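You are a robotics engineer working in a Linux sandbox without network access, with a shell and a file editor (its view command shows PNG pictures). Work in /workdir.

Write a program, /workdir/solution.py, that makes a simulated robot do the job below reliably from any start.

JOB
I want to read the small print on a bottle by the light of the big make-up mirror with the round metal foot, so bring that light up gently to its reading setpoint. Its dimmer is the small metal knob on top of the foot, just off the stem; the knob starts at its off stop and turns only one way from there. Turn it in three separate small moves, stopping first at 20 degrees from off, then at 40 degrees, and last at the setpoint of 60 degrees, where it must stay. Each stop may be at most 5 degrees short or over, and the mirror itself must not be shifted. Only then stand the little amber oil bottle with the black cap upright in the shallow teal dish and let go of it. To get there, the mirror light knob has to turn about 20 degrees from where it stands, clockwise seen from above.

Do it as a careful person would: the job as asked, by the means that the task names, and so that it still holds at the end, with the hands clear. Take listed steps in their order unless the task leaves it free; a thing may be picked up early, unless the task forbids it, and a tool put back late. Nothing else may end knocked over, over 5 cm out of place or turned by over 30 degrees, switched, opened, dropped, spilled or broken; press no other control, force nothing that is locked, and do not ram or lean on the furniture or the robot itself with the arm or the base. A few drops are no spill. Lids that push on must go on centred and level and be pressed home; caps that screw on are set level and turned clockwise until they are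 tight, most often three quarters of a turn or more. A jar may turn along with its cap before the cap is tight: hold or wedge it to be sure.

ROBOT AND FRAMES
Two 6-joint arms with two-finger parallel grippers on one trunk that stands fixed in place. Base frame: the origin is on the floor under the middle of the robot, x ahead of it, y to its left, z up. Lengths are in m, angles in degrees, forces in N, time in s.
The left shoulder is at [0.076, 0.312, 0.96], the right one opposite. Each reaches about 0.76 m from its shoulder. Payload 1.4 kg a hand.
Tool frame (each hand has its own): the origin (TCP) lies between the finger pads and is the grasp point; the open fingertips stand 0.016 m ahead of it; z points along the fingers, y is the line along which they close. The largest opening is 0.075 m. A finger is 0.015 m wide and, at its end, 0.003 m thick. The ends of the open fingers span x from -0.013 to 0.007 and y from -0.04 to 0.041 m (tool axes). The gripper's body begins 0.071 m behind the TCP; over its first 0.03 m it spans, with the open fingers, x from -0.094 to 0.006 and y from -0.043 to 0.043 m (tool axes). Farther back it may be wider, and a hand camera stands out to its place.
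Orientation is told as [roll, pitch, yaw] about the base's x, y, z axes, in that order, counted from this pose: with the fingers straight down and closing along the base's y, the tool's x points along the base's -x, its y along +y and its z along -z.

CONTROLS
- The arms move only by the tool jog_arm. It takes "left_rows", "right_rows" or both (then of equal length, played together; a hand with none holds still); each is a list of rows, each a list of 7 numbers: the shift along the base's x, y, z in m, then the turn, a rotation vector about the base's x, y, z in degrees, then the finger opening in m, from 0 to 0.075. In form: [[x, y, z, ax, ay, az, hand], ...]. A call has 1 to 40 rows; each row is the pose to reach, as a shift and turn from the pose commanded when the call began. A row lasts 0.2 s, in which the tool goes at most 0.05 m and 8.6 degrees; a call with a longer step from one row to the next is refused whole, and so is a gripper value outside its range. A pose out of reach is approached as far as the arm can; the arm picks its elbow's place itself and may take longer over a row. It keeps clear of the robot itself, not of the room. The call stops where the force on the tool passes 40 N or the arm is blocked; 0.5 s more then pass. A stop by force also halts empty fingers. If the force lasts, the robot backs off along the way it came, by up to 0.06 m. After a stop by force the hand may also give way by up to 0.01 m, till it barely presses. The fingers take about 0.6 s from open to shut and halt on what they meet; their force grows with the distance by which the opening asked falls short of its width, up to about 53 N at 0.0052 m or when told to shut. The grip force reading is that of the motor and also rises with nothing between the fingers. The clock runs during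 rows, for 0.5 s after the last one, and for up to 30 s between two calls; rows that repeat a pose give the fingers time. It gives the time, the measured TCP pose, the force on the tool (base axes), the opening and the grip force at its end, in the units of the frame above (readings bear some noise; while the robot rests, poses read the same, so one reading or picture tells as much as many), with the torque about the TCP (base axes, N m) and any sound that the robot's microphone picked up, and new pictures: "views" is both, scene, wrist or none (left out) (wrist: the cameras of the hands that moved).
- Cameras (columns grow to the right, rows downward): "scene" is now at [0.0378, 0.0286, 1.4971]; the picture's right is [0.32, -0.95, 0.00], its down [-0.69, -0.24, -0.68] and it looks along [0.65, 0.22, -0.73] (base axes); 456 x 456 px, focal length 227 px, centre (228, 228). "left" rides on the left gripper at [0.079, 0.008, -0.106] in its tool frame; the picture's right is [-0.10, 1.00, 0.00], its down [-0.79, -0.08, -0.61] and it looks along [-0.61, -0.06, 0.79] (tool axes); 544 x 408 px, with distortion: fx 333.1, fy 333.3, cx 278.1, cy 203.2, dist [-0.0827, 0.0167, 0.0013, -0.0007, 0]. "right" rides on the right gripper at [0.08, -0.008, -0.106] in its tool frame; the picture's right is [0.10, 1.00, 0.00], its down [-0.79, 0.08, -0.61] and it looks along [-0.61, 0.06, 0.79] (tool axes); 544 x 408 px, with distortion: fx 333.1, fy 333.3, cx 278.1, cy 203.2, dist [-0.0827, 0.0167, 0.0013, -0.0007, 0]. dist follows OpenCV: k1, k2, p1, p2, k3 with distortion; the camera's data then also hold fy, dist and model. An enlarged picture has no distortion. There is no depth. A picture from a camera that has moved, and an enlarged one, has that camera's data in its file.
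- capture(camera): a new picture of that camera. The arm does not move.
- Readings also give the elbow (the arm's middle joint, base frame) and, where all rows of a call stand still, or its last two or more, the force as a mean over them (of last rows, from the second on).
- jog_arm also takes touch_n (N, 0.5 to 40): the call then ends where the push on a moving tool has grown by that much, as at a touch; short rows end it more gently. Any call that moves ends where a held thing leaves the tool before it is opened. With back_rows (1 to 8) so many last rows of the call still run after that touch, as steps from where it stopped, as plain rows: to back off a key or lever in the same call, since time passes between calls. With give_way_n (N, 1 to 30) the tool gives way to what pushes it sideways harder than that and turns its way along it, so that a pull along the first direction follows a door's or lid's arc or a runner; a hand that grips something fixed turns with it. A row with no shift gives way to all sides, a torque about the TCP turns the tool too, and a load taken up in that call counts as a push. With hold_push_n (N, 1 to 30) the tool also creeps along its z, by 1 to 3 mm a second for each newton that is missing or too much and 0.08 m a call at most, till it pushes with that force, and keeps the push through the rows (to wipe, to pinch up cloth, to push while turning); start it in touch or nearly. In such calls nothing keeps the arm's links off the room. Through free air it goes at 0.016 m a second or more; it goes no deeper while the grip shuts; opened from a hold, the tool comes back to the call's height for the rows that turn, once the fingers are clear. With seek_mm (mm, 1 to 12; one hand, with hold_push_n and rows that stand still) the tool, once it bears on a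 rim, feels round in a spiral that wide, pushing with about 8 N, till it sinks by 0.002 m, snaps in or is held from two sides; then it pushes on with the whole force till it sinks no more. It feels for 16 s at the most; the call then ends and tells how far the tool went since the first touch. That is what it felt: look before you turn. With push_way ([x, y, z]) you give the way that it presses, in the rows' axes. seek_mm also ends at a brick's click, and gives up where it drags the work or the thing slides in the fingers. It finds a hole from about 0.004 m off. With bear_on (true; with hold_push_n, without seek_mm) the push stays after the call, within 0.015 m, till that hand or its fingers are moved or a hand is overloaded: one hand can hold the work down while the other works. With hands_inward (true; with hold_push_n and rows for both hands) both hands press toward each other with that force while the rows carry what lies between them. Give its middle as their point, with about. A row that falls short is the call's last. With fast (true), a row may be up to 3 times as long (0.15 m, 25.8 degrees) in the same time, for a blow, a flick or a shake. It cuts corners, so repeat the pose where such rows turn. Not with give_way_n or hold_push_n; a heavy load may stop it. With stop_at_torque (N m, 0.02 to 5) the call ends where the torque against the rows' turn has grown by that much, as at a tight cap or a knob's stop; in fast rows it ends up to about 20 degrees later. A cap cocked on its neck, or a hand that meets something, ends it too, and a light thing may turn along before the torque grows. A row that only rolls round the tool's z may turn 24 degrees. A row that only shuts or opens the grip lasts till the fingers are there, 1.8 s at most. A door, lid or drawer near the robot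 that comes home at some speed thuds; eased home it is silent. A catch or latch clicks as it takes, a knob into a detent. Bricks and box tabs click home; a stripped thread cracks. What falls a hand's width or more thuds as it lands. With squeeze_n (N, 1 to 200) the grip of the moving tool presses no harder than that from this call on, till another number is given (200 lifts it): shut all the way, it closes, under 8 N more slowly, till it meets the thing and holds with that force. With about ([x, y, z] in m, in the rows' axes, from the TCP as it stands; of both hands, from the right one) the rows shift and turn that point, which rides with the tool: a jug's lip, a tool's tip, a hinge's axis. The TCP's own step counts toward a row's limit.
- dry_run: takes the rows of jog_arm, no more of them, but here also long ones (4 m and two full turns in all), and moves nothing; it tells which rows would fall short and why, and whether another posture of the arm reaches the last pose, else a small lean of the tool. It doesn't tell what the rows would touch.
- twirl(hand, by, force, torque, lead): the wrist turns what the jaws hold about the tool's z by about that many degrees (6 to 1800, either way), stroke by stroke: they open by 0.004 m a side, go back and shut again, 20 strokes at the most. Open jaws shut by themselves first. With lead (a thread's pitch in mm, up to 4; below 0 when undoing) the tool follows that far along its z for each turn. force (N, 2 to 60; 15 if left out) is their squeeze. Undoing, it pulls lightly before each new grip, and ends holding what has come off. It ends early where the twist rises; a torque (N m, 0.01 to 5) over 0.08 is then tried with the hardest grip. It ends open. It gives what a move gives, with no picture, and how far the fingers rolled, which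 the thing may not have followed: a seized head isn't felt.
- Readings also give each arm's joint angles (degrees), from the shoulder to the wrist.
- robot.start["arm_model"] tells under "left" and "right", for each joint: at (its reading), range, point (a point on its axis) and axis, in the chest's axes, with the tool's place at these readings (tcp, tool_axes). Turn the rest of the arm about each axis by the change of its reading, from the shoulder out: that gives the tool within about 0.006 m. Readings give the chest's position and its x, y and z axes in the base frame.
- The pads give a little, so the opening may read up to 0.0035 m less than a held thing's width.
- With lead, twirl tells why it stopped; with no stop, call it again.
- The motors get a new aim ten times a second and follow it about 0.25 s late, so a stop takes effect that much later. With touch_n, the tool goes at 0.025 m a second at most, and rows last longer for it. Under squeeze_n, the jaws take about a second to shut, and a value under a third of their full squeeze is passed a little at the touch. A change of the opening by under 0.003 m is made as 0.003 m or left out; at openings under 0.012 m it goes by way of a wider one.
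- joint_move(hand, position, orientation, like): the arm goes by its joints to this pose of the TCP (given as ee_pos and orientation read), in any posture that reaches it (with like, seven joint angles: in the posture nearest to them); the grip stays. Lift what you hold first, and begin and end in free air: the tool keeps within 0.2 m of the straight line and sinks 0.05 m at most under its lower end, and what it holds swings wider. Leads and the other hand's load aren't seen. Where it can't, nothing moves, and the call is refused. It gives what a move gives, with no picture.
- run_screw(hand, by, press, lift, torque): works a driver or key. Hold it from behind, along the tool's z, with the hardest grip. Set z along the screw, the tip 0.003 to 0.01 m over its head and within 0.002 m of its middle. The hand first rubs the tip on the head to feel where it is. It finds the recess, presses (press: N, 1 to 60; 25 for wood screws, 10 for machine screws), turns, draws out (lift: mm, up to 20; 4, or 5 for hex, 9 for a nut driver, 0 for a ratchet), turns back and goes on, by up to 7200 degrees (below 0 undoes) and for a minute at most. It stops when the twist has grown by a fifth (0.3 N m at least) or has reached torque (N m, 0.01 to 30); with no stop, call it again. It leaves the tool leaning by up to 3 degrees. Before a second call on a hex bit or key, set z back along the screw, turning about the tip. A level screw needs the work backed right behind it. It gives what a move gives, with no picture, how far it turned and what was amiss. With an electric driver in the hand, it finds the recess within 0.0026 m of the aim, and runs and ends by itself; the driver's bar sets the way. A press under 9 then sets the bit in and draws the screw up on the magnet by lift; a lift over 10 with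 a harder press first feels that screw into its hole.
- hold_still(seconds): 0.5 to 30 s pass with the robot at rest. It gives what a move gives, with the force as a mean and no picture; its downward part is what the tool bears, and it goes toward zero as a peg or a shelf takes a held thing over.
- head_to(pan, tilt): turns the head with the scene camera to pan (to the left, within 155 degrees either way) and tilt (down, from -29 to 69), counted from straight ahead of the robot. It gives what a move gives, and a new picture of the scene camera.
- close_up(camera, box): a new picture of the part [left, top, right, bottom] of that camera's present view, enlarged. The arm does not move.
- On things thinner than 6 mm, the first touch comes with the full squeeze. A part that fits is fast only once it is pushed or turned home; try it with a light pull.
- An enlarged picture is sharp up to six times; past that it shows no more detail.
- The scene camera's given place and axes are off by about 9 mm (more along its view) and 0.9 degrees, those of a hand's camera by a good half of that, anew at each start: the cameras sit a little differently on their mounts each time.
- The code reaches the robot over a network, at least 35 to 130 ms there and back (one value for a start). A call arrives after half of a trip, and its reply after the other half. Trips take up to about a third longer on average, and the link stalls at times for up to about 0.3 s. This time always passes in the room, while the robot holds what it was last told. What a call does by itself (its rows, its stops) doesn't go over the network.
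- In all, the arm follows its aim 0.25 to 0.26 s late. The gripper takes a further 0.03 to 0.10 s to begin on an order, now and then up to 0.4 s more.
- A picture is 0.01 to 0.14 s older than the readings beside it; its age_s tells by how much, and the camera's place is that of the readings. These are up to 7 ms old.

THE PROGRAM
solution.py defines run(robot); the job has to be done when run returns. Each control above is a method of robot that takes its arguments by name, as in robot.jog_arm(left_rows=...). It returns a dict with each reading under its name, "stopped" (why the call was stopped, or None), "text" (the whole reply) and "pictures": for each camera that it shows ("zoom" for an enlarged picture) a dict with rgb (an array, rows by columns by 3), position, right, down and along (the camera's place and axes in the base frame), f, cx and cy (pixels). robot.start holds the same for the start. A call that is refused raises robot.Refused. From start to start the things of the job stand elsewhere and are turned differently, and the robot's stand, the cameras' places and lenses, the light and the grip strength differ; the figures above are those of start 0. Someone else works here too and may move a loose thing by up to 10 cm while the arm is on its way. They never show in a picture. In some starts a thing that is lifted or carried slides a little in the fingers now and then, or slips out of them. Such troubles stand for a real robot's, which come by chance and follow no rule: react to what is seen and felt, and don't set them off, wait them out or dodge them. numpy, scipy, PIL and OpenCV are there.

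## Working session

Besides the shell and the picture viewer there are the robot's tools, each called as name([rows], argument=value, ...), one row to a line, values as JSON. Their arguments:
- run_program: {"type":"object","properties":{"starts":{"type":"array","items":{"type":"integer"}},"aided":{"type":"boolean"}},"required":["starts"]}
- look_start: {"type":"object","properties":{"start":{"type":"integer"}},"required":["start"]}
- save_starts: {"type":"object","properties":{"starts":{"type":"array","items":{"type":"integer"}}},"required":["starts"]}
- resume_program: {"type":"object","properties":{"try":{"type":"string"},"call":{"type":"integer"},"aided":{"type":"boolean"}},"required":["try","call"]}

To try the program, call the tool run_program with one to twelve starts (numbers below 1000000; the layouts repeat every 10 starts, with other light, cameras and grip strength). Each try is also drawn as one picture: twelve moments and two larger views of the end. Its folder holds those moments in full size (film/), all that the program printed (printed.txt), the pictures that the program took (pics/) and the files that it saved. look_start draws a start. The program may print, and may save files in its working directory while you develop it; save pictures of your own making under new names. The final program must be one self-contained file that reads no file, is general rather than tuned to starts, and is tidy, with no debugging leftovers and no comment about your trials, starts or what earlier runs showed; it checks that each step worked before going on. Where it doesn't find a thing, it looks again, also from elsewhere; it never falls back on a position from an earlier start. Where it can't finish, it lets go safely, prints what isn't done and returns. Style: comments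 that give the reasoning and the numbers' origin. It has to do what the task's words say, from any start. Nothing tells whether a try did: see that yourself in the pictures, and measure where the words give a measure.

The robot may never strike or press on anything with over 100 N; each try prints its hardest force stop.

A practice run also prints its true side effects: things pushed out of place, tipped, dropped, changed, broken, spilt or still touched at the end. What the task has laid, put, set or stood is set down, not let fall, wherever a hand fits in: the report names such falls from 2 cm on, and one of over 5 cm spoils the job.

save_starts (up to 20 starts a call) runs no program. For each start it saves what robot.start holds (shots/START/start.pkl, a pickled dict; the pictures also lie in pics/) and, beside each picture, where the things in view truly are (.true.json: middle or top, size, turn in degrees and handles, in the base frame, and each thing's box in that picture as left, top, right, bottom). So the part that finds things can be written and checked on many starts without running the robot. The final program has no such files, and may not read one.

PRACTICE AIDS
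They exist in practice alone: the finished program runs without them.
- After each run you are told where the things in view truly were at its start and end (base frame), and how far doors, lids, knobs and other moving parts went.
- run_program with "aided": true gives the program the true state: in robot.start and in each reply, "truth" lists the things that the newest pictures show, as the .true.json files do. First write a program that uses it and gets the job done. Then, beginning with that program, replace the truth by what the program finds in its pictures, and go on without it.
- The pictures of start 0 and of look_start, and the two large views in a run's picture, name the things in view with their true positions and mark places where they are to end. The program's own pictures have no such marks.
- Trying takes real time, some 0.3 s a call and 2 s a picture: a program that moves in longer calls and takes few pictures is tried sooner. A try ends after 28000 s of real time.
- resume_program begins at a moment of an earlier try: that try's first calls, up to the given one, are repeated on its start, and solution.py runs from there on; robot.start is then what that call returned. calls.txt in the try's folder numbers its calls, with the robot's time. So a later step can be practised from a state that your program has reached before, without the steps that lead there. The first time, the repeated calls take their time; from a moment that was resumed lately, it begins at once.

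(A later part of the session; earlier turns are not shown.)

View /workdir/w/a.png

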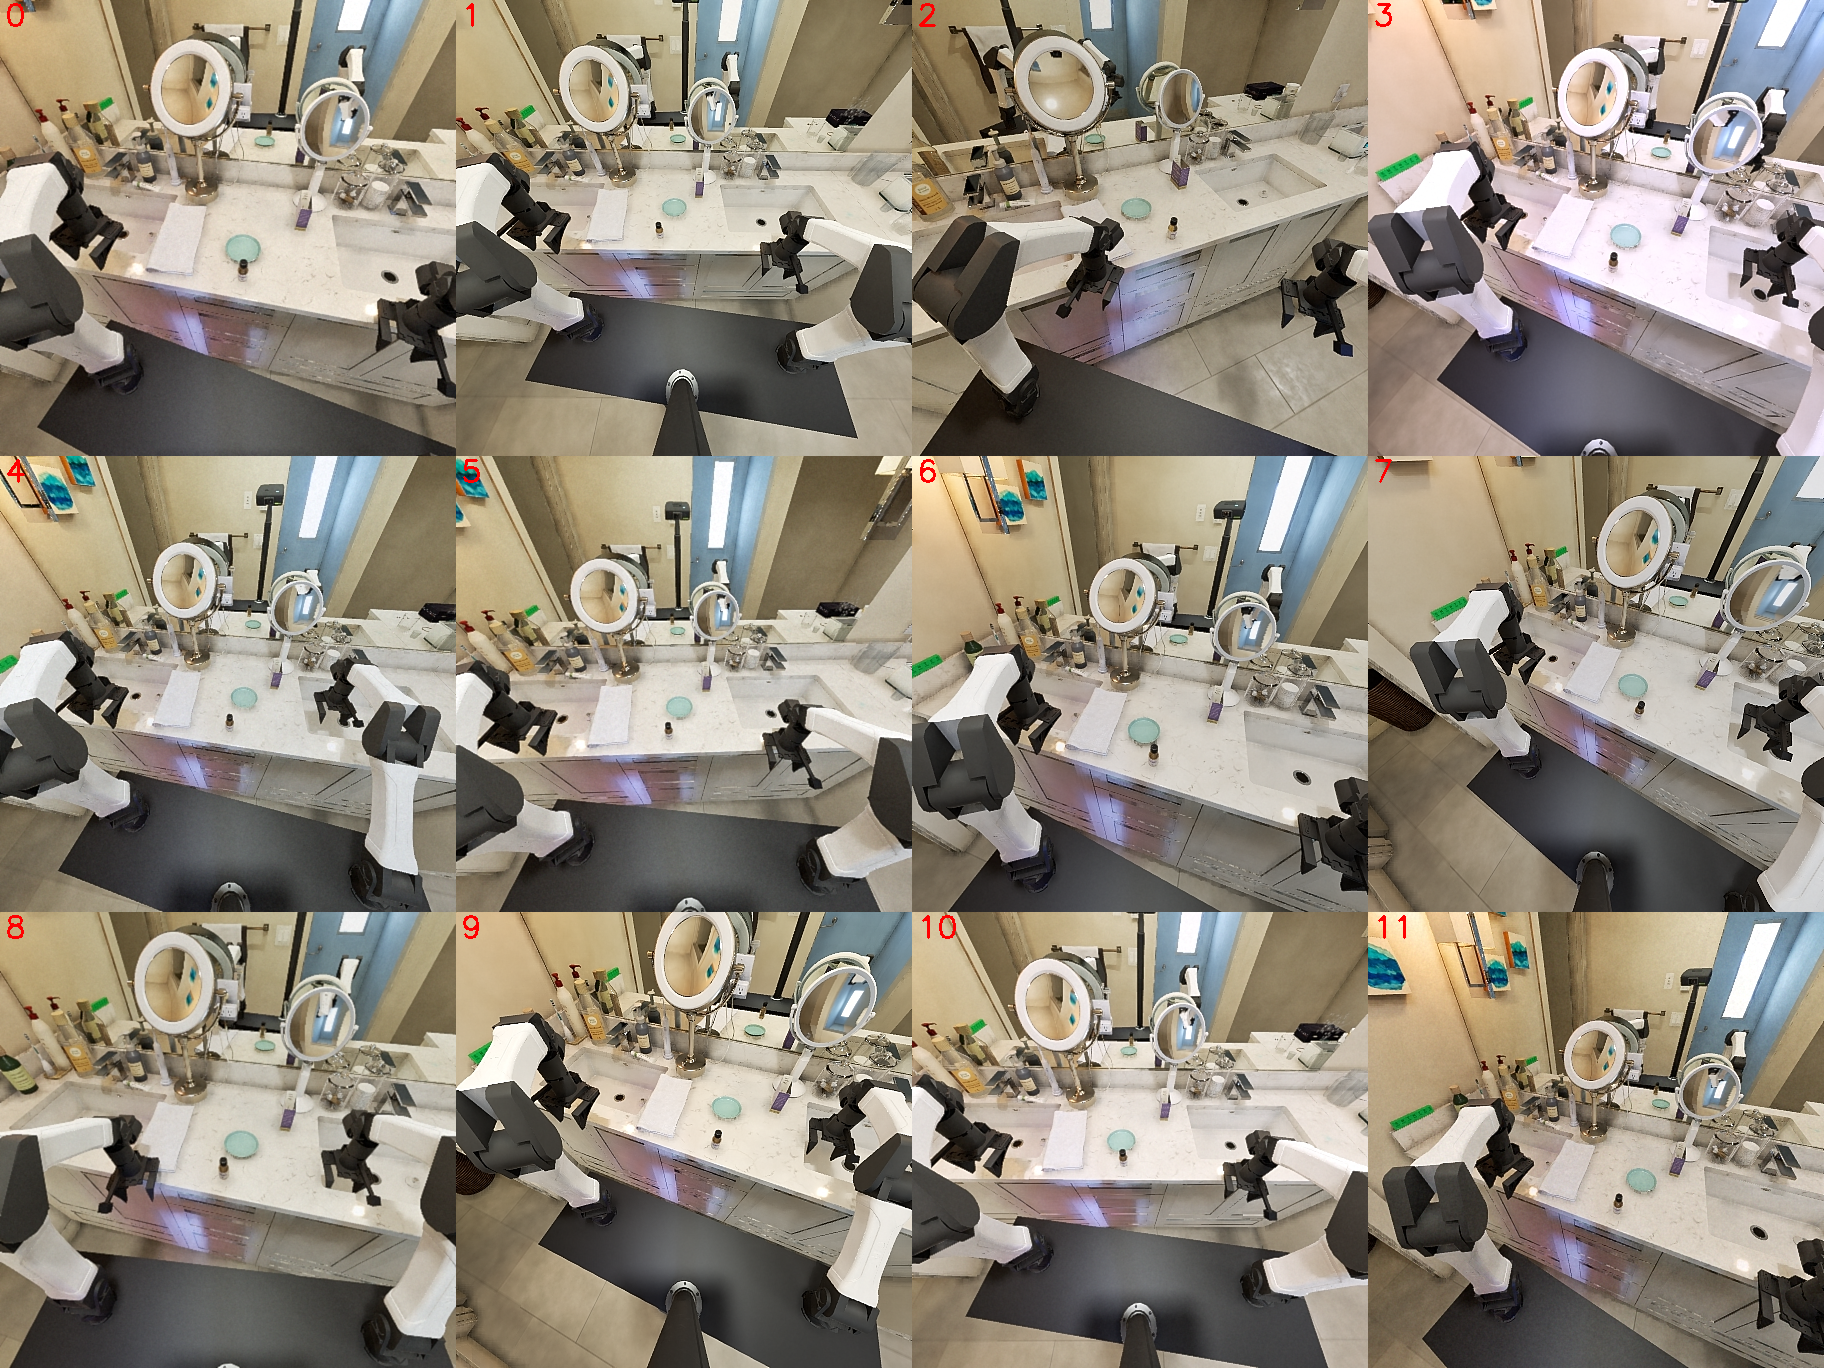

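```bash
cd /workdir; python3 -c "
import json
for s in range(20):
    print('---',s)
    seen=set()
    for c in ['scene','left','right']:
        d=json.load(open(f'shots/{s}/pics/000_{c}.true.json'))
        for t in d['things']:
            if t['name'] in seen or 'cupboard' in t['name']: continue
            seen.add(t['name'])
            print('  ',t['name'],{k:v for k,v in t.items() if k not in ('name','corners','own_corners','box')})
"
```

```text
--- 0
   oil dropper bottle {'centre': [0.381, 0.109, 0.94], 'size': [0.032, 0.032, 0.08], 'yaw': -83.0, 'tilt': 0, 'foot_top_z': [0.9, 0.98]}
   ring dish {'centre': [0.481, 0.136, 0.909], 'size': [0.116, 0.113, 0.018], 'yaw': -64.0, 'tilt': 0, 'foot_top_z': [0.9, 0.918]}
   white face cloth {'centre': [0.471, 0.362, 0.907], 'top_z': 0.927, 'lies_open': 0.5}
   lid {'centre': [0.381, 0.109, 0.974], 'size': [0.024, 0.024, 0.018], 'yaw': -83.0, 'tilt': 0, 'foot_top_z': [0.965, 0.983]}
   basin plug {'centre': [0.55, 0.567, 0.751], 'size': [0.05, 0.049, 0.028], 'yaw': -83.0, 'tilt': 0, 'foot_top_z': [0.737, 0.765]}
--- 1
   oil dropper bottle {'centre': [0.413, 0.151, 0.94], 'size': [0.032, 0.032, 0.08], 'yaw': -83.0, 'tilt': 0, 'foot_top_z': [0.9, 0.98]}
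   ring dish {'centre': [0.572, 0.117, 0.909], 'size': [0.116, 0.113, 0.018], 'yaw': -147.0, 'tilt': 0, 'foot_top_z': [0.9, 0.918]}
   white face cloth {'centre': [0.503, 0.403, 0.907], 'top_z': 0.927, 'lies_open': 0.5}
   lid {'centre': [0.413, 0.151, 0.974], 'size': [0.024, 0.024, 0.018], 'yaw': -83.0, 'tilt': 0, 'foot_top_z': [0.965, 0.983]}
--- 2
   oil dropper bottle {'centre': [0.596, 0.085, 0.94], 'size': [0.032, 0.032, 0.08], 'yaw': -51.0, 'tilt': 0, 'foot_top_z': [0.9, 0.98]}
   ring dish {'centre': [0.689, 0.241, 0.909], 'size': [0.116, 0.113, 0.018], 'yaw': -62.0, 'tilt': 0, 'foot_top_z': [0.9, 0.918]}
   white face cloth {'centre': [0.538, 0.347, 0.907], 'top_z': 0.927, 'lies_open': 0.5}
   lid {'centre': [0.596, 0.085, 0.974], 'size': [0.024, 0.024, 0.018], 'yaw': -51.0, 'tilt': 0, 'foot_top_z': [0.965, 0.983]}
   top vanity drawer {'centre': [0.691, 0.186, 0.771], 'handles': [[0.552, 0.074, 0.841]], 'moves': 'slides', 'axis': [-0.78, -0.63, 0.0], 'now': 0.0, 'shut_open': [0.0, 0.38]}
--- 3
   oil dropper bottle {'centre': [0.375, 0.135, 0.94], 'size': [0.032, 0.032, 0.08], 'yaw': -89.0, 'tilt': 0, 'foot_top_z': [0.9, 0.98]}
   ring dish {'centre': [0.521, 0.14, 0.909], 'size': [0.116, 0.113, 0.018], 'yaw': 23.0, 'tilt': 0, 'foot_top_z': [0.9, 0.918]}
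   white face cloth {'centre': [0.489, 0.378, 0.907], 'top_z': 0.927, 'lies_open': 0.5}
   basin plug {'centre': [0.61, -0.538, 0.751], 'size': [0.05, 0.049, 0.028], 'yaw': -89.0, 'tilt': 0, 'foot_top_z': [0.737, 0.765]}
   bandage box {'centre': [0.646, -0.03, 0.951], 'size': [0.037, 0.078, 0.102], 'yaw': -89.0, 'tilt': 0, 'foot_top_z': [0.9, 1.002]}
   main tap lever {'centre': [0.776, -0.391, 1.01], 'handles': [[0.704, -0.392, 1.018]], 'moves': 'turns', 'axis': [-0.02, 1.0, 0.0], 'pivot': [0.8, -0.391, 1.0], 'now': -0.0, 'shut_open': [0.0, 24.0]}
   wrapped bandage {'centre': [0.651, -0.028, 0.944], 'top_z': 0.996, 'lies_open': 0.68}
   tall pad jar {'centre': [0.807, -0.296, 0.985], 'size': [0.079, 0.079, 0.17], 'yaw': -89.0, 'tilt': 0, 'foot_top_z': [0.9, 1.07]}
   swab jar {'centre': [0.799, -0.201, 0.955], 'size': [0.098, 0.098, 0.11], 'yaw': -89.0, 'tilt': 0, 'foot_top_z': [0.9, 1.01]}
   swab jar lid {'centre': [0.799, -0.201, 1.026], 'size': [0.096, 0.096, 0.047], 'yaw': -89.0, 'tilt': 0, 'foot_top_z': [1.003, 1.05]}
   lid {'centre': [0.375, 0.135, 0.974], 'size': [0.024, 0.024, 0.018], 'yaw': -89.0, 'tilt': 0, 'foot_top_z': [0.965, 0.983]}
   tall pad jar lid {'centre': [0.807, -0.296, 1.081], 'size': [0.082, 0.082, 0.032], 'yaw': -89.0, 'tilt': 0, 'foot_top_z': [1.065, 1.097]}
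   white stand mirror {'centre': [0.777, -0.065, 1.054], 'size': [0.228, 0.134, 0.309], 'yaw': -83.0, 'tilt': 0, 'foot_top_z': [0.9, 1.209]}
--- 4
   oil dropper bottle {'centre': [0.375, 0.093, 0.94], 'size': [0.032, 0.032, 0.08], 'yaw': -87.0, 'tilt': 0, 'foot_top_z': [0.9, 0.98]}
   ring dish {'centre': [0.527, 0.062, 0.909], 'size': [0.116, 0.113, 0.018], 'yaw': 21.0, 'tilt': 0, 'foot_top_z': [0.9, 0.918]}
   bandage box {'centre': [0.652, -0.061, 0.951], 'size': [0.037, 0.078, 0.102], 'yaw': -87.0, 'tilt': 0, 'foot_top_z': [0.9, 1.002]}
   wrapped bandage {'centre': [0.657, -0.06, 0.944], 'top_z': 0.996, 'lies_open': 0.68}
   white face cloth {'centre': [0.479, 0.34, 0.907], 'top_z': 0.927, 'lies_open': 0.5}
   swab jar {'centre': [0.811, -0.226, 0.955], 'size': [0.098, 0.098, 0.11], 'yaw': -87.0, 'tilt': 0, 'foot_top_z': [0.9, 1.01]}
   tall pad jar {'centre': [0.824, -0.321, 0.985], 'size': [0.079, 0.079, 0.17], 'yaw': -87.0, 'tilt': 0, 'foot_top_z': [0.9, 1.07]}
   basin plug {'centre': [0.636, -0.571, 0.751], 'size': [0.05, 0.049, 0.028], 'yaw': -87.0, 'tilt': 0, 'foot_top_z': [0.737, 0.765]}
   main tap lever {'centre': [0.796, -0.417, 1.01], 'handles': [[0.725, -0.421, 1.018]], 'moves': 'turns', 'axis': [-0.06, 1.0, 0.0], 'pivot': [0.82, -0.416, 1.0], 'now': -0.0, 'shut_open': [0.0, 24.0]}
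   swab jar lid {'centre': [0.811, -0.226, 1.026], 'size': [0.096, 0.096, 0.047], 'yaw': -87.0, 'tilt': 0, 'foot_top_z': [1.003, 1.05]}
   white stand mirror {'centre': [0.784, -0.091, 1.054], 'size': [0.228, 0.134, 0.309], 'yaw': -81.0, 'tilt': 0, 'foot_top_z': [0.9, 1.209]}
   tall pad jar lid {'centre': [0.824, -0.321, 1.081], 'size': [0.082, 0.082, 0.032], 'yaw': -87.0, 'tilt': 0, 'foot_top_z': [1.065, 1.097]}
   lid {'centre': [0.375, 0.093, 0.974], 'size': [0.024, 0.024, 0.018], 'yaw': -87.0, 'tilt': 0, 'foot_top_z': [0.965, 0.983]}
   top vanity drawer {'centre': [0.511, 0.12, 0.771], 'handles': [[0.333, 0.11, 0.841]], 'moves': 'slides', 'axis': [-1.0, -0.06, 0.0], 'now': 0.0, 'shut_open': [0.0, 0.38]}
--- 5
   oil dropper bottle {'centre': [0.385, 0.105, 0.94], 'size': [0.032, 0.032, 0.08], 'yaw': -83.0, 'tilt': 0, 'foot_top_z': [0.9, 0.98]}
   ring dish {'centre': [0.523, 0.08, 0.909], 'size': [0.116, 0.113, 0.018], 'yaw': 64.0, 'tilt': 0, 'foot_top_z': [0.9, 0.918]}
   white face cloth {'centre': [0.476, 0.358, 0.907], 'top_z': 0.927, 'lies_open': 0.5}
   lid {'centre': [0.385, 0.105, 0.974], 'size': [0.024, 0.024, 0.018], 'yaw': -83.0, 'tilt': 0, 'foot_top_z': [0.965, 0.983]}
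   basin plug {'centre': [0.555, 0.563, 0.751], 'size': [0.05, 0.049, 0.028], 'yaw': -83.0, 'tilt': 0, 'foot_top_z': [0.737, 0.765]}
--- 6
   oil dropper bottle {'centre': [0.408, 0.151, 0.94], 'size': [0.032, 0.032, 0.08], 'yaw': -84.0, 'tilt': 0, 'foot_top_z': [0.9, 0.98]}
   ring dish {'centre': [0.508, 0.224, 0.909], 'size': [0.116, 0.113, 0.018], 'yaw': -6.0, 'tilt': 0, 'foot_top_z': [0.9, 0.918]}
   white face cloth {'centre': [0.501, 0.403, 0.907], 'top_z': 0.927, 'lies_open': 0.5}
   lid {'centre': [0.408, 0.151, 0.974], 'size': [0.024, 0.024, 0.018], 'yaw': -84.0, 'tilt': 0, 'foot_top_z': [0.965, 0.983]}
--- 7
   oil dropper bottle {'centre': [0.377, 0.072, 0.94], 'size': [0.032, 0.032, 0.08], 'yaw': -89.0, 'tilt': 0, 'foot_top_z': [0.9, 0.98]}
   ring dish {'centre': [0.488, 0.139, 0.909], 'size': [0.116, 0.113, 0.018], 'yaw': -44.0, 'tilt': 0, 'foot_top_z': [0.9, 0.918]}
   bandage box {'centre': [0.649, -0.092, 0.951], 'size': [0.037, 0.078, 0.102], 'yaw': -89.0, 'tilt': 0, 'foot_top_z': [0.9, 1.002]}
   wrapped bandage {'centre': [0.654, -0.091, 0.944], 'top_z': 0.996, 'lies_open': 0.68}
   swab jar {'centre': [0.802, -0.263, 0.955], 'size': [0.098, 0.098, 0.11], 'yaw': -89.0, 'tilt': 0, 'foot_top_z': [0.9, 1.01]}
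   white face cloth {'centre': [0.491, 0.315, 0.907], 'top_z': 0.927, 'lies_open': 0.5}
   tall pad jar {'centre': [0.811, -0.359, 0.985], 'size': [0.079, 0.079, 0.17], 'yaw': -89.0, 'tilt': 0, 'foot_top_z': [0.9, 1.07]}
   swab jar lid {'centre': [0.802, -0.263, 1.026], 'size': [0.096, 0.096, 0.047], 'yaw': -89.0, 'tilt': 0, 'foot_top_z': [1.003, 1.05]}
   white stand mirror {'centre': [0.78, -0.127, 1.054], 'size': [0.228, 0.134, 0.309], 'yaw': -83.0, 'tilt': 0, 'foot_top_z': [0.9, 1.209]}
   tall pad jar lid {'centre': [0.811, -0.359, 1.081], 'size': [0.082, 0.082, 0.032], 'yaw': -89.0, 'tilt': 0, 'foot_top_z': [1.065, 1.097]}
   lid {'centre': [0.377, 0.072, 0.974], 'size': [0.024, 0.024, 0.018], 'yaw': -89.0, 'tilt': 0, 'foot_top_z': [0.965, 0.983]}
   top vanity drawer {'centre': [0.514, 0.095, 0.771], 'handles': [[0.336, 0.091, 0.841]], 'moves': 'slides', 'axis': [-1.0, -0.02, 0.0], 'now': 0.0, 'shut_open': [0.0, 0.38]}
--- 8
   oil dropper bottle {'centre': [0.399, 0.058, 0.94], 'size': [0.032, 0.032, 0.08], 'yaw': -97.0, 'tilt': 0, 'foot_top_z': [0.9, 0.98]}
   ring dish {'centre': [0.521, 0.013, 0.909], 'size': [0.116, 0.113, 0.018], 'yaw': -128.0, 'tilt': 0, 'foot_top_z': [0.9, 0.918]}
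   white face cloth {'centre': [0.545, 0.283, 0.907], 'top_z': 0.927, 'lies_open': 0.5}
   lid {'centre': [0.399, 0.058, 0.974], 'size': [0.024, 0.024, 0.018], 'yaw': -97.0, 'tilt': 0, 'foot_top_z': [0.965, 0.983]}
   bandage box {'centre': [0.644, -0.142, 0.951], 'size': [0.037, 0.078, 0.102], 'yaw': -97.0, 'tilt': 0, 'foot_top_z': [0.9, 1.002]}
   wrapped bandage {'centre': [0.65, -0.142, 0.944], 'top_z': 0.996, 'lies_open': 0.68}
   top vanity drawer {'centre': [0.537, 0.061, 0.771], 'handles': [[0.36, 0.083, 0.841]], 'moves': 'slides', 'axis': [-0.99, 0.12, 0.0], 'now': 0.0, 'shut_open': [0.0, 0.38]}
   swab jar {'centre': [0.771, -0.333, 0.955], 'size': [0.098, 0.098, 0.11], 'yaw': -97.0, 'tilt': 0, 'foot_top_z': [0.9, 1.01]}
   white stand mirror {'centre': [0.769, -0.196, 1.054], 'size': [0.228, 0.134, 0.309], 'yaw': -91.0, 'tilt': 0, 'foot_top_z': [0.9, 1.209]}
   basin plug {'centre': [0.537, -0.641, 0.751], 'size': [0.05, 0.049, 0.028], 'yaw': -97.0, 'tilt': 0, 'foot_top_z': [0.737, 0.765]}
   swab jar lid {'centre': [0.771, -0.333, 1.026], 'size': [0.096, 0.096, 0.047], 'yaw': -97.0, 'tilt': 0, 'foot_top_z': [1.003, 1.05]}
   tall pad jar {'centre': [0.767, -0.429, 0.985], 'size': [0.079, 0.079, 0.17], 'yaw': -97.0, 'tilt': 0, 'foot_top_z': [0.9, 1.07]}
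   main tap lever {'centre': [0.722, -0.518, 1.01], 'handles': [[0.651, -0.51, 1.018]], 'moves': 'turns', 'axis': [0.12, 0.99, 0.0], 'pivot': [0.747, -0.521, 1.0], 'now': -0.0, 'shut_open': [0.0, 24.0]}
   tall pad jar lid {'centre': [0.767, -0.429, 1.081], 'size': [0.082, 0.082, 0.032], 'yaw': -97.0, 'tilt': 0, 'foot_top_z': [1.065, 1.097]}
--- 9
   oil dropper bottle {'centre': [0.39, 0.053, 0.94], 'size': [0.032, 0.032, 0.08], 'yaw': -90.0, 'tilt': 0, 'foot_top_z': [0.9, 0.98]}
   ring dish {'centre': [0.568, 0.061, 0.909], 'size': [0.116, 0.113, 0.018], 'yaw': 177.0, 'tilt': 0, 'foot_top_z': [0.9, 0.918]}
   bandage box {'centre': [0.657, -0.118, 0.951], 'size': [0.037, 0.078, 0.102], 'yaw': -90.0, 'tilt': 0, 'foot_top_z': [0.9, 1.002]}
   wrapped bandage {'centre': [0.663, -0.117, 0.944], 'top_z': 0.996, 'lies_open': 0.68}
   swab jar {'centre': [0.806, -0.293, 0.955], 'size': [0.098, 0.098, 0.11], 'yaw': -90.0, 'tilt': 0, 'foot_top_z': [0.9, 1.01]}
   white stand mirror {'centre': [0.787, -0.157, 1.054], 'size': [0.228, 0.134, 0.309], 'yaw': -84.0, 'tilt': 0, 'foot_top_z': [0.9, 1.209]}
   swab jar lid {'centre': [0.806, -0.293, 1.026], 'size': [0.096, 0.096, 0.047], 'yaw': -90.0, 'tilt': 0, 'foot_top_z': [1.003, 1.05]}
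   tall pad jar {'centre': [0.813, -0.389, 0.985], 'size': [0.079, 0.079, 0.17], 'yaw': -90.0, 'tilt': 0, 'foot_top_z': [0.9, 1.07]}
   white face cloth {'centre': [0.51, 0.293, 0.907], 'top_z': 0.927, 'lies_open': 0.5}
   main tap lever {'centre': [0.779, -0.482, 1.01], 'handles': [[0.707, -0.482, 1.018]], 'moves': 'turns', 'axis': [0.0, 1.0, 0.0], 'pivot': [0.803, -0.483, 1.0], 'now': -0.0, 'shut_open': [0.0, 24.0]}
   lid {'centre': [0.39, 0.053, 0.974], 'size': [0.024, 0.024, 0.018], 'yaw': -90.0, 'tilt': 0, 'foot_top_z': [0.965, 0.983]}
   tall pad jar lid {'centre': [0.813, -0.389, 1.081], 'size': [0.082, 0.082, 0.032], 'yaw': -90.0, 'tilt': 0, 'foot_top_z': [1.065, 1.097]}
   top vanity drawer {'centre': [0.527, 0.072, 0.771], 'handles': [[0.349, 0.072, 0.841]], 'moves': 'slides', 'axis': [-1.0, 0.0, 0.0], 'now': 0.0, 'shut_open': [0.0, 0.38]}
   white mirror head {'centre': [0.787, -0.157, 1.197], 'handles': [[0.815, -0.154, 1.288]], 'moves': 'turns', 'axis': [-0.1, 0.99, 0.0], 'pivot': [0.787, -0.157, 1.197], 'now': 17.1, 'shut_open': [-15.0, 35.0]}
--- 10
   oil dropper bottle {'centre': [0.381, 0.109, 0.94], 'size': [0.032, 0.032, 0.08], 'yaw': -83.0, 'tilt': 0, 'foot_top_z': [0.9, 0.98]}
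   ring dish {'centre': [0.481, 0.136, 0.909], 'size': [0.116, 0.113, 0.018], 'yaw': -64.0, 'tilt': 0, 'foot_top_z': [0.9, 0.918]}
   white face cloth {'centre': [0.471, 0.362, 0.907], 'top_z': 0.927, 'lies_open': 0.5}
   lid {'centre': [0.381, 0.109, 0.974], 'size': [0.024, 0.024, 0.018], 'yaw': -83.0, 'tilt': 0, 'foot_top_z': [0.965, 0.983]}
   basin plug {'centre': [0.55, 0.567, 0.751], 'size': [0.05, 0.049, 0.028], 'yaw': -83.0, 'tilt': 0, 'foot_top_z': [0.737, 0.765]}
--- 11
   oil dropper bottle {'centre': [0.413, 0.151, 0.94], 'size': [0.032, 0.032, 0.08], 'yaw': -83.0, 'tilt': 0, 'foot_top_z': [0.9, 0.98]}
   ring dish {'centre': [0.572, 0.117, 0.909], 'size': [0.116, 0.113, 0.018], 'yaw': -147.0, 'tilt': 0, 'foot_top_z': [0.9, 0.918]}
   white face cloth {'centre': [0.503, 0.403, 0.907], 'top_z': 0.927, 'lies_open': 0.5}
   lid {'centre': [0.413, 0.151, 0.974], 'size': [0.024, 0.024, 0.018], 'yaw': -83.0, 'tilt': 0, 'foot_top_z': [0.965, 0.983]}
--- 12
   oil dropper bottle {'centre': [0.596, 0.085, 0.94], 'size': [0.032, 0.032, 0.08], 'yaw': -51.0, 'tilt': 0, 'foot_top_z': [0.9, 0.98]}
   ring dish {'centre': [0.689, 0.241, 0.909], 'size': [0.116, 0.113, 0.018], 'yaw': -62.0, 'tilt': 0, 'foot_top_z': [0.9, 0.918]}
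   white face cloth {'centre': [0.538, 0.347, 0.907], 'top_z': 0.927, 'lies_open': 0.5}
   lid {'centre': [0.596, 0.085, 0.974], 'size': [0.024, 0.024, 0.018], 'yaw': -51.0, 'tilt': 0, 'foot_top_z': [0.965, 0.983]}
   top vanity drawer {'centre': [0.691, 0.186, 0.771], 'handles': [[0.552, 0.074, 0.841]], 'moves': 'slides', 'axis': [-0.78, -0.63, 0.0], 'now': 0.0, 'shut_open': [0.0, 0.38]}
--- 13
   oil dropper bottle {'centre': [0.375, 0.135, 0.94], 'size': [0.032, 0.032, 0.08], 'yaw': -89.0, 'tilt': 0, 'foot_top_z': [0.9, 0.98]}
   ring dish {'centre': [0.521, 0.14, 0.909], 'size': [0.116, 0.113, 0.018], 'yaw': 23.0, 'tilt': 0, 'foot_top_z': [0.9, 0.918]}
   white face cloth {'centre': [0.489, 0.378, 0.907], 'top_z': 0.927, 'lies_open': 0.5}
   basin plug {'centre': [0.61, -0.538, 0.751], 'size': [0.05, 0.049, 0.028], 'yaw': -89.0, 'tilt': 0, 'foot_top_z': [0.737, 0.765]}
   bandage box {'centre': [0.646, -0.03, 0.951], 'size': [0.037, 0.078, 0.102], 'yaw': -89.0, 'tilt': 0, 'foot_top_z': [0.9, 1.002]}
   wrapped bandage {'centre': [0.651, -0.028, 0.944], 'top_z': 0.996, 'lies_open': 0.68}
   tall pad jar {'centre': [0.807, -0.296, 0.985], 'size': [0.079, 0.079, 0.17], 'yaw': -89.0, 'tilt': 0, 'foot_top_z': [0.9, 1.07]}
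   swab jar {'centre': [0.799, -0.201, 0.955], 'size': [0.098, 0.098, 0.11], 'yaw': -89.0, 'tilt': 0, 'foot_top_z': [0.9, 1.01]}
   swab jar lid {'centre': [0.799, -0.201, 1.026], 'size': [0.096, 0.096, 0.047], 'yaw': -89.0, 'tilt': 0, 'foot_top_z': [1.003, 1.05]}
   lid {'centre': [0.375, 0.135, 0.974], 'size': [0.024, 0.024, 0.018], 'yaw': -89.0, 'tilt': 0, 'foot_top_z': [0.965, 0.983]}
   tall pad jar lid {'centre': [0.807, -0.296, 1.081], 'size': [0.082, 0.082, 0.032], 'yaw': -89.0, 'tilt': 0, 'foot_top_z': [1.065, 1.097]}
   white stand mirror {'centre': [0.777, -0.065, 1.054], 'size': [0.228, 0.134, 0.309], 'yaw': -83.0, 'tilt': 0, 'foot_top_z': [0.9, 1.209]}
--- 14
   oil dropper bottle {'centre': [0.375, 0.093, 0.94], 'size': [0.032, 0.032, 0.08], 'yaw': -87.0, 'tilt': 0, 'foot_top_z': [0.9, 0.98]}
   ring dish {'centre': [0.527, 0.062, 0.909], 'size': [0.116, 0.113, 0.018], 'yaw': 21.0, 'tilt': 0, 'foot_top_z': [0.9, 0.918]}
   bandage box {'centre': [0.652, -0.061, 0.951], 'size': [0.037, 0.078, 0.102], 'yaw': -87.0, 'tilt': 0, 'foot_top_z': [0.9, 1.002]}
   wrapped bandage {'centre': [0.657, -0.06, 0.944], 'top_z': 0.996, 'lies_open': 0.68}
   white face cloth {'centre': [0.479, 0.34, 0.907], 'top_z': 0.927, 'lies_open': 0.5}
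   swab jar {'centre': [0.811, -0.226, 0.955], 'size': [0.098, 0.098, 0.11], 'yaw': -87.0, 'tilt': 0, 'foot_top_z': [0.9, 1.01]}
   basin plug {'centre': [0.636, -0.571, 0.751], 'size': [0.05, 0.049, 0.028], 'yaw': -87.0, 'tilt': 0, 'foot_top_z': [0.737, 0.765]}
   tall pad jar {'centre': [0.824, -0.321, 0.985], 'size': [0.079, 0.079, 0.17], 'yaw': -87.0, 'tilt': 0, 'foot_top_z': [0.9, 1.07]}
   main tap lever {'centre': [0.796, -0.417, 1.01], 'handles': [[0.725, -0.421, 1.018]], 'moves': 'turns', 'axis': [-0.06, 1.0, 0.0], 'pivot': [0.82, -0.416, 1.0], 'now': -0.0, 'shut_open': [0.0, 24.0]}
   swab jar lid {'centre': [0.811, -0.226, 1.026], 'size': [0.096, 0.096, 0.047], 'yaw': -87.0, 'tilt': 0, 'foot_top_z': [1.003, 1.05]}
   white stand mirror {'centre': [0.784, -0.091, 1.054], 'size': [0.228, 0.134, 0.309], 'yaw': -81.0, 'tilt': 0, 'foot_top_z': [0.9, 1.209]}
   tall pad jar lid {'centre': [0.824, -0.321, 1.081], 'size': [0.082, 0.082, 0.032], 'yaw': -87.0, 'tilt': 0, 'foot_top_z': [1.065, 1.097]}
   lid {'centre': [0.375, 0.093, 0.974], 'size': [0.024, 0.024, 0.018], 'yaw': -87.0, 'tilt': 0, 'foot_top_z': [0.965, 0.983]}
   top vanity drawer {'centre': [0.511, 0.12, 0.771], 'handles': [[0.333, 0.11, 0.841]], 'moves': 'slides', 'axis': [-1.0, -0.06, 0.0], 'now': 0.0, 'shut_open': [0.0, 0.38]}
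--- 15
   oil dropper bottle {'centre': [0.385, 0.105, 0.94], 'size': [0.032, 0.032, 0.08], 'yaw': -83.0, 'tilt': 0, 'foot_top_z': [0.9, 0.98]}
   ring dish {'centre': [0.523, 0.08, 0.909], 'size': [0.116, 0.113, 0.018], 'yaw': 64.0, 'tilt': 0, 'foot_top_z': [0.9, 0.918]}
   white face cloth {'centre': [0.476, 0.358, 0.907], 'top_z': 0.927, 'lies_open': 0.5}
   lid {'centre': [0.385, 0.105, 0.974], 'size': [0.024, 0.024, 0.018], 'yaw': -83.0, 'tilt': 0, 'foot_top_z': [0.965, 0.983]}
   basin plug {'centre': [0.555, 0.563, 0.751], 'size': [0.05, 0.049, 0.028], 'yaw': -83.0, 'tilt': 0, 'foot_top_z': [0.737, 0.765]}
--- 16
   oil dropper bottle {'centre': [0.408, 0.151, 0.94], 'size': [0.032, 0.032, 0.08], 'yaw': -84.0, 'tilt': 0, 'foot_top_z': [0.9, 0.98]}
   ring dish {'centre': [0.508, 0.224, 0.909], 'size': [0.116, 0.113, 0.018], 'yaw': -6.0, 'tilt': 0, 'foot_top_z': [0.9, 0.918]}
   white face cloth {'centre': [0.501, 0.403, 0.907], 'top_z': 0.927, 'lies_open': 0.5}
   lid {'centre': [0.408, 0.151, 0.974], 'size': [0.024, 0.024, 0.018], 'yaw': -84.0, 'tilt': 0, 'foot_top_z': [0.965, 0.983]}
--- 17
   oil dropper bottle {'centre': [0.377, 0.072, 0.94], 'size': [0.032, 0.032, 0.08], 'yaw': -89.0, 'tilt': 0, 'foot_top_z': [0.9, 0.98]}
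   ring dish {'centre': [0.488, 0.139, 0.909], 'size': [0.116, 0.113, 0.018], 'yaw': -44.0, 'tilt': 0, 'foot_top_z': [0.9, 0.918]}
   bandage box {'centre': [0.649, -0.092, 0.951], 'size': [0.037, 0.078, 0.102], 'yaw': -89.0, 'tilt': 0, 'foot_top_z': [0.9, 1.002]}
   wrapped bandage {'centre': [0.654, -0.091, 0.944], 'top_z': 0.996, 'lies_open': 0.68}
   swab jar {'centre': [0.802, -0.263, 0.955], 'size': [0.098, 0.098, 0.11], 'yaw': -89.0, 'tilt': 0, 'foot_top_z': [0.9, 1.01]}
   white face cloth {'centre': [0.491, 0.315, 0.907], 'top_z': 0.927, 'lies_open': 0.5}
   tall pad jar {'centre': [0.811, -0.359, 0.985], 'size': [0.079, 0.079, 0.17], 'yaw': -89.0, 'tilt': 0, 'foot_top_z': [0.9, 1.07]}
   swab jar lid {'centre': [0.802, -0.263, 1.026], 'size': [0.096, 0.096, 0.047], 'yaw': -89.0, 'tilt': 0, 'foot_top_z': [1.003, 1.05]}
   white stand mirror {'centre': [0.78, -0.127, 1.054], 'size': [0.228, 0.134, 0.309], 'yaw': -83.0, 'tilt': 0, 'foot_top_z': [0.9, 1.209]}
   main tap lever {'centre': [0.779, -0.453, 1.01], 'handles': [[0.708, -0.455, 1.018]], 'moves': 'turns', 'axis': [-0.02, 1.0, 0.0], 'pivot': [0.804, -0.453, 1.0], 'now': -0.0, 'shut_open': [0.0, 24.0]}
   tall pad jar lid {'centre': [0.811, -0.359, 1.081], 'size': [0.082, 0.082, 0.032], 'yaw': -89.0, 'tilt': 0, 'foot_top_z': [1.065, 1.097]}
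   lid {'centre': [0.377, 0.072, 0.974], 'size': [0.024, 0.024, 0.018], 'yaw': -89.0, 'tilt': 0, 'foot_top_z': [0.965, 0.983]}
   top vanity drawer {'centre': [0.514, 0.095, 0.771], 'handles': [[0.336, 0.091, 0.841]], 'moves': 'slides', 'axis': [-1.0, -0.02, 0.0], 'now': 0.0, 'shut_open': [0.0, 0.38]}
--- 18
   oil dropper bottle {'centre': [0.399, 0.058, 0.94], 'size': [0.032, 0.032, 0.08], 'yaw': -97.0, 'tilt': 0, 'foot_top_z': [0.9, 0.98]}
   ring dish {'centre': [0.521, 0.013, 0.909], 'size': [0.116, 0.113, 0.018], 'yaw': -128.0, 'tilt': 0, 'foot_top_z': [0.9, 0.918]}
   white face cloth {'centre': [0.545, 0.283, 0.907], 'top_z': 0.927, 'lies_open': 0.5}
   lid {'centre': [0.399, 0.058, 0.974], 'size': [0.024, 0.024, 0.018], 'yaw': -97.0, 'tilt': 0, 'foot_top_z': [0.965, 0.983]}
   bandage box {'centre': [0.644, -0.142, 0.951], 'size': [0.037, 0.078, 0.102], 'yaw': -97.0, 'tilt': 0, 'foot_top_z': [0.9, 1.002]}
   wrapped bandage {'centre': [0.65, -0.142, 0.944], 'top_z': 0.996, 'lies_open': 0.68}
   top vanity drawer {'centre': [0.537, 0.061, 0.771], 'handles': [[0.36, 0.083, 0.841]], 'moves': 'slides', 'axis': [-0.99, 0.12, 0.0], 'now': 0.0, 'shut_open': [0.0, 0.38]}
   swab jar {'centre': [0.771, -0.333, 0.955], 'size': [0.098, 0.098, 0.11], 'yaw': -97.0, 'tilt': 0, 'foot_top_z': [0.9, 1.01]}
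   white stand mirror {'centre': [0.769, -0.196, 1.054], 'size': [0.228, 0.134, 0.309], 'yaw': -91.0, 'tilt': 0, 'foot_top_z': [0.9, 1.209]}
   basin plug {'centre': [0.537, -0.641, 0.751], 'size': [0.05, 0.049, 0.028], 'yaw': -97.0, 'tilt': 0, 'foot_top_z': [0.737, 0.765]}
   swab jar lid {'centre': [0.771, -0.333, 1.026], 'size': [0.096, 0.096, 0.047], 'yaw': -97.0, 'tilt': 0, 'foot_top_z': [1.003, 1.05]}
   tall pad jar {'centre': [0.767, -0.429, 0.985], 'size': [0.079, 0.079, 0.17], 'yaw': -97.0, 'tilt': 0, 'foot_top_z': [0.9, 1.07]}
   main tap lever {'centre': [0.722, -0.518, 1.01], 'handles': [[0.651, -0.51, 1.018]], 'moves': 'turns', 'axis': [0.12, 0.99, 0.0], 'pivot': [0.747, -0.521, 1.0], 'now': -0.0, 'shut_open': [0.0, 24.0]}
   tall pad jar lid {'centre': [0.767, -0.429, 1.081], 'size': [0.082, 0.082, 0.032], 'yaw': -97.0, 'tilt': 0, 'foot_top_z': [1.065, 1.097]}
--- 19
   oil dropper bottle {'centre': [0.39, 0.053, 0.94], 'size': [0.032, 0.032, 0.08], 'yaw': -90.0, 'tilt': 0, 'foot_top_z': [0.9, 0.98]}
   ring dish {'centre': [0.568, 0.061, 0.909], 'size': [0.116, 0.113, 0.018], 'yaw': 177.0, 'tilt': 0, 'foot_top_z': [0.9, 0.918]}
   bandage box {'centre': [0.657, -0.118, 0.951], 'size': [0.037, 0.078, 0.102], 'yaw': -90.0, 'tilt': 0, 'foot_top_z': [0.9, 1.002]}
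   wrapped bandage {'centre': [0.663, -0.117, 0.944], 'top_z': 0.996, 'lies_open': 0.68}
   swab jar {'centre': [0.806, -0.293, 0.955], 'size': [0.098, 0.098, 0.11], 'yaw': -90.0, 'tilt': 0, 'foot_top_z': [0.9, 1.01]}
   white stand mirror {'centre': [0.787, -0.157, 1.054], 'size': [0.228, 0.134, 0.309], 'yaw': -84.0, 'tilt': 0, 'foot_top_z': [0.9, 1.209]}
   swab jar lid {'centre': [0.806, -0.293, 1.026], 'size': [0.096, 0.096, 0.047], 'yaw': -90.0, 'tilt': 0, 'foot_top_z': [1.003, 1.05]}
   tall pad jar {'centre': [0.813, -0.389, 0.985], 'size': [0.079, 0.079, 0.17], 'yaw': -90.0, 'tilt': 0, 'foot_top_z': [0.9, 1.07]}
   white face cloth {'centre': [0.51, 0.293, 0.907], 'top_z': 0.927, 'lies_open': 0.5}
   main tap lever {'centre': [0.779, -0.482, 1.01], 'handles': [[0.707, -0.482, 1.018]], 'moves': 'turns', 'axis': [0.0, 1.0, 0.0], 'pivot': [0.803, -0.483, 1.0], 'now': -0.0, 'shut_open': [0.0, 24.0]}
   lid {'centre': [0.39, 0.053, 0.974], 'size': [0.024, 0.024, 0.018], 'yaw': -90.0, 'tilt': 0, 'foot_top_z': [0.965, 0.983]}
   tall pad jar lid {'centre': [0.813, -0.389, 1.081], 'size': [0.082, 0.082, 0.032], 'yaw': -90.0, 'tilt': 0, 'foot_top_z': [1.065, 1.097]}
   top vanity drawer {'centre': [0.527, 0.072, 0.771], 'handles': [[0.349, 0.072, 0.841]], 'moves': 'slides', 'axis': [-1.0, 0.0, 0.0], 'now': 0.0, 'shut_open': [0.0, 0.38]}
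   white mirror head {'centre': [0.787, -0.157, 1.197], 'handles': [[0.815, -0.154, 1.288]], 'moves': 'turns', 'axis': [-0.1, 0.99, 0.0], 'pivot': [0.787, -0.157, 1.197], 'now': 17.1, 'shut_open': [-15.0, 35.0]}
```

```bash
cd /workdir; cat > solution.py <<'EOF'
import numpy as np, json
def proj(p, X):
    d=np.array(X)-p['position']
    return np.array([p['cx']+p['f']*d@p['right']/(d@p['along']), p['cy']+p['f']*d@p['down']/(d@p['along'])])
def run(robot):
    r=robot.head_to(pan=26,tilt=35)
    print(r['text'])
    print(json.dumps(r.get('truth')))
    p=r['pictures']['scene']
    u=proj(p,[0.70,0.37,0.93])
    for h in (80,38,20):
        r=robot.close_up(camera='scene',box=[int(u[0]-h),int(u[1]-h),int(u[0]+h),int(u[1]+h)])
        print({k:(v if k!='rgb' else v.shape) for k,v in r['pictures']['zoom'].items()})
        print(r['text'])
        print(json.dumps(r.get('truth')))
    u=proj(p,[0.70,0.37,1.15])
    h=100
    r=robot.close_up(camera='scene',box=[int(u[0]-h),int(u[1]-h),int(u[0]+h),int(u[1]+h)])
    print(json.dumps(r.get('truth')))
EOF
```

```text
(no output)
```

run_program(starts=[0], aided=true)

```text
start 0: the program ran to its end; ended at 2 s after 5 calls; force stops 0; side effects: none; picture: runs/002_start0/film.png
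truly, at the start (base frame, m): oil dropper bottle middle [0.381, 0.109, 0.94], turned -83.0 degrees; ring dish middle [0.481, 0.136, 0.909], turned -64.0 degrees; white face cloth middle [0.471, 0.362, 0.907], its own corners [[0.339, 0.254, 0.905], [0.343, 0.258, 0.91], [0.637, 0.327, 0.908], [0.633, 0.33, 0.903]], 50% lying open; main cupboard inner door middle [0.388, -0.246, 0.592], turned to 0.0 degrees (shut 0.0, open 100.0); lid middle [0.381, 0.109, 0.974], turned -83.0 degrees; basin plug middle [0.55, 0.567, 0.751], turned -83.0 degrees; main cupboard outer door middle [0.431, -0.611, 0.592], turned to 0.0 degrees (shut 0.0, open 92.0); corner cupboard inner door middle [0.301, 0.495, 0.592], turned to 0.0 degrees (shut 0.0, open 100.0)
truly, at the end (base frame, m): mirror light knob middle [0.671, 0.388, 0.955], turned to 0.0 degrees (shut 0.0, open 90.0); oil dropper bottle middle [0.381, 0.109, 0.94], turned -83.0 degrees; ring dish middle [0.481, 0.136, 0.909], turned -64.0 degrees; white face cloth middle [0.471, 0.362, 0.907], its own corners [[0.339, 0.254, 0.905], [0.343, 0.258, 0.91], [0.637, 0.327, 0.908], [0.633, 0.33, 0.903]], 50% lying open; main cupboard inner door middle [0.388, -0.246, 0.592], turned to 0.0 degrees (shut 0.0, open 100.0); lid middle [0.381, 0.109, 0.974], turned -83.0 degrees; basin plug middle [0.55, 0.567, 0.751], turned -83.0 degrees; main cupboard outer door middle [0.431, -0.611, 0.592], turned to 0.0 degrees (shut 0.0, open 92.0); corner cupboard inner door middle [0.301, 0.495, 0.592], turned to 0.0 degrees (shut 0.0, open 100.0)
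truly, parts that move: main cupboard inner door turns from 0 (shut) to 100 (open) degrees: 0 at the start, 0 to 0 on the way, 0 at the end; main cupboard outer door turns from 0 (shut) to 92 (open) degrees: 0 at the start, 0 to 0 on the way, 0 at the end; corner cupboard inner door turns from 0 (shut) to 100 (open) degrees: 0 at the start, 0 to 0 on the way, 0 at the end; mirror light knob turns from 0 (shut) to 90 (open) degrees: 0 at the start, 0 to 0 on the way, 0 at the end
 "shut_open": [0.0, 100.0]}, {"name": "lid", "centre": [0.381, 0.109, 0.974], "size": [0.024, 0.024, 0.018], "yaw": -83.0, "tilt": 0, "foot_top_z": [0.965, 0.983]}, {"name": "basin plug", "centre": [0.55, 0.567, 0.751], "size": [0.05, 0.049, 0.028], "yaw": -83.0, "tilt": 0, "foot_top_z": [0.737, 0.765]}, {"name": "main cupboard outer door", "centre": [0.431, -0.611, 0.592], "handles": [[0.425, -0.611, 0.841]], "moves": "turns", "axis": [0.0, 0.0, 1.0], "pivot": [0.443, -0.791, 0.0], "now": 0.0, "shut_open": [0.0, 92.0]}, {"name": "corner cupboard inner door", "centre": [0.301, 0.495, 0.592], "handles": [[0.294, 0.495, 0.841]], "moves": "turns", "axis": [0.0, 0.0, 1.0], "pivot": [0.312, 0.316, 0.0], "now": 0.0, "shut_open": [0.0, 100.0]}]
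[{"name": "mirror light knob", "centre": [0.671, 0.388, 0.955], "handles": [[0.671, 0.388, 0.956]], "moves": "turns", "axis": [0.0, 0.0, -1.0], "pivot": [0.671, 0.388, 0.946], "now": 0.0, "shut_open": [0.0, 90.0]}, {"name": "oil dropper bottle", "centre": [0.381, 0.109, 0.94], "size": [0.032, 0.032, 0.08], "yaw": -83.0, "tilt": 0, "foot_top_z": [0.9, 0.98]}, {"name": "ring dish", "centre": [0.481, 0.136, 0.909], "size": [0.116, 0.113, 0.018], "yaw": -64.0, "tilt": 0, "foot_top_z": [0.9, 0.918]}, {"name": "white face cloth", "centre": [0.471, 0.362, 0.907], "corners": [[0.637, 0.327, 0.908], [0.601, 0.467, 0.915], [0.308, 0.392, 0.916], [0.339, 0.254, 0.905]], "top_z": 0.927, "own_corners": [[0.339, 0.254, 0.905], [0.343, 0.258, 0.91], [0.637, 0.327, 0.908], [0.633, 0.33, 0.903]], "lies_open": 0.5}, {"name": "main cupboard inner door", "centre": [0.388, -0.246, 0.592], "handles": [[0.382, -0.248, 0.841]], "moves": "turns", "axis": [0.0, 0.0, -1.0], "pivot": [0.358, -0.069, 0.0], "now": 0.0, "shut_open": [0.0, 100.0]}, {"name": "lid", "centre": [0.381, 0.109, 0.974], "size": [0.024, 0.024, 0.018], "yaw": -83.0, "tilt": 0, "foot_top_z": [0.965, 0.983]}, {"name": "basin plug", "centre": [0.55, 0.567, 0.751], "size": [0.05, 0.049, 0.028], "yaw": -83.0, "tilt": 0, "foot_top_z": [0.737, 0.765]}, {"name": "main cupboard outer door", "centre": [0.431, -0.611, 0.592], "handles": [[0.425, -0.611, 0.841]], "moves": "turns", "axis": [0.0, 0.0, 1.0], "pivot": [0.443, -0.791, 0.0], "now": 0.0, "shut_open": [0.0, 92.0]}, {"name": "corner cupboard inner door", "centre": [0.301, 0.495, 0.592], "handles": [[0.294, 0.495, 0.841]], "moves": "turns", "axis": [0.0, 0.0, 1.0], "pivot": [0.312, 0.316, 0.0], "now": 0.0, "shut_open": [0.0, 100.0]}]
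```

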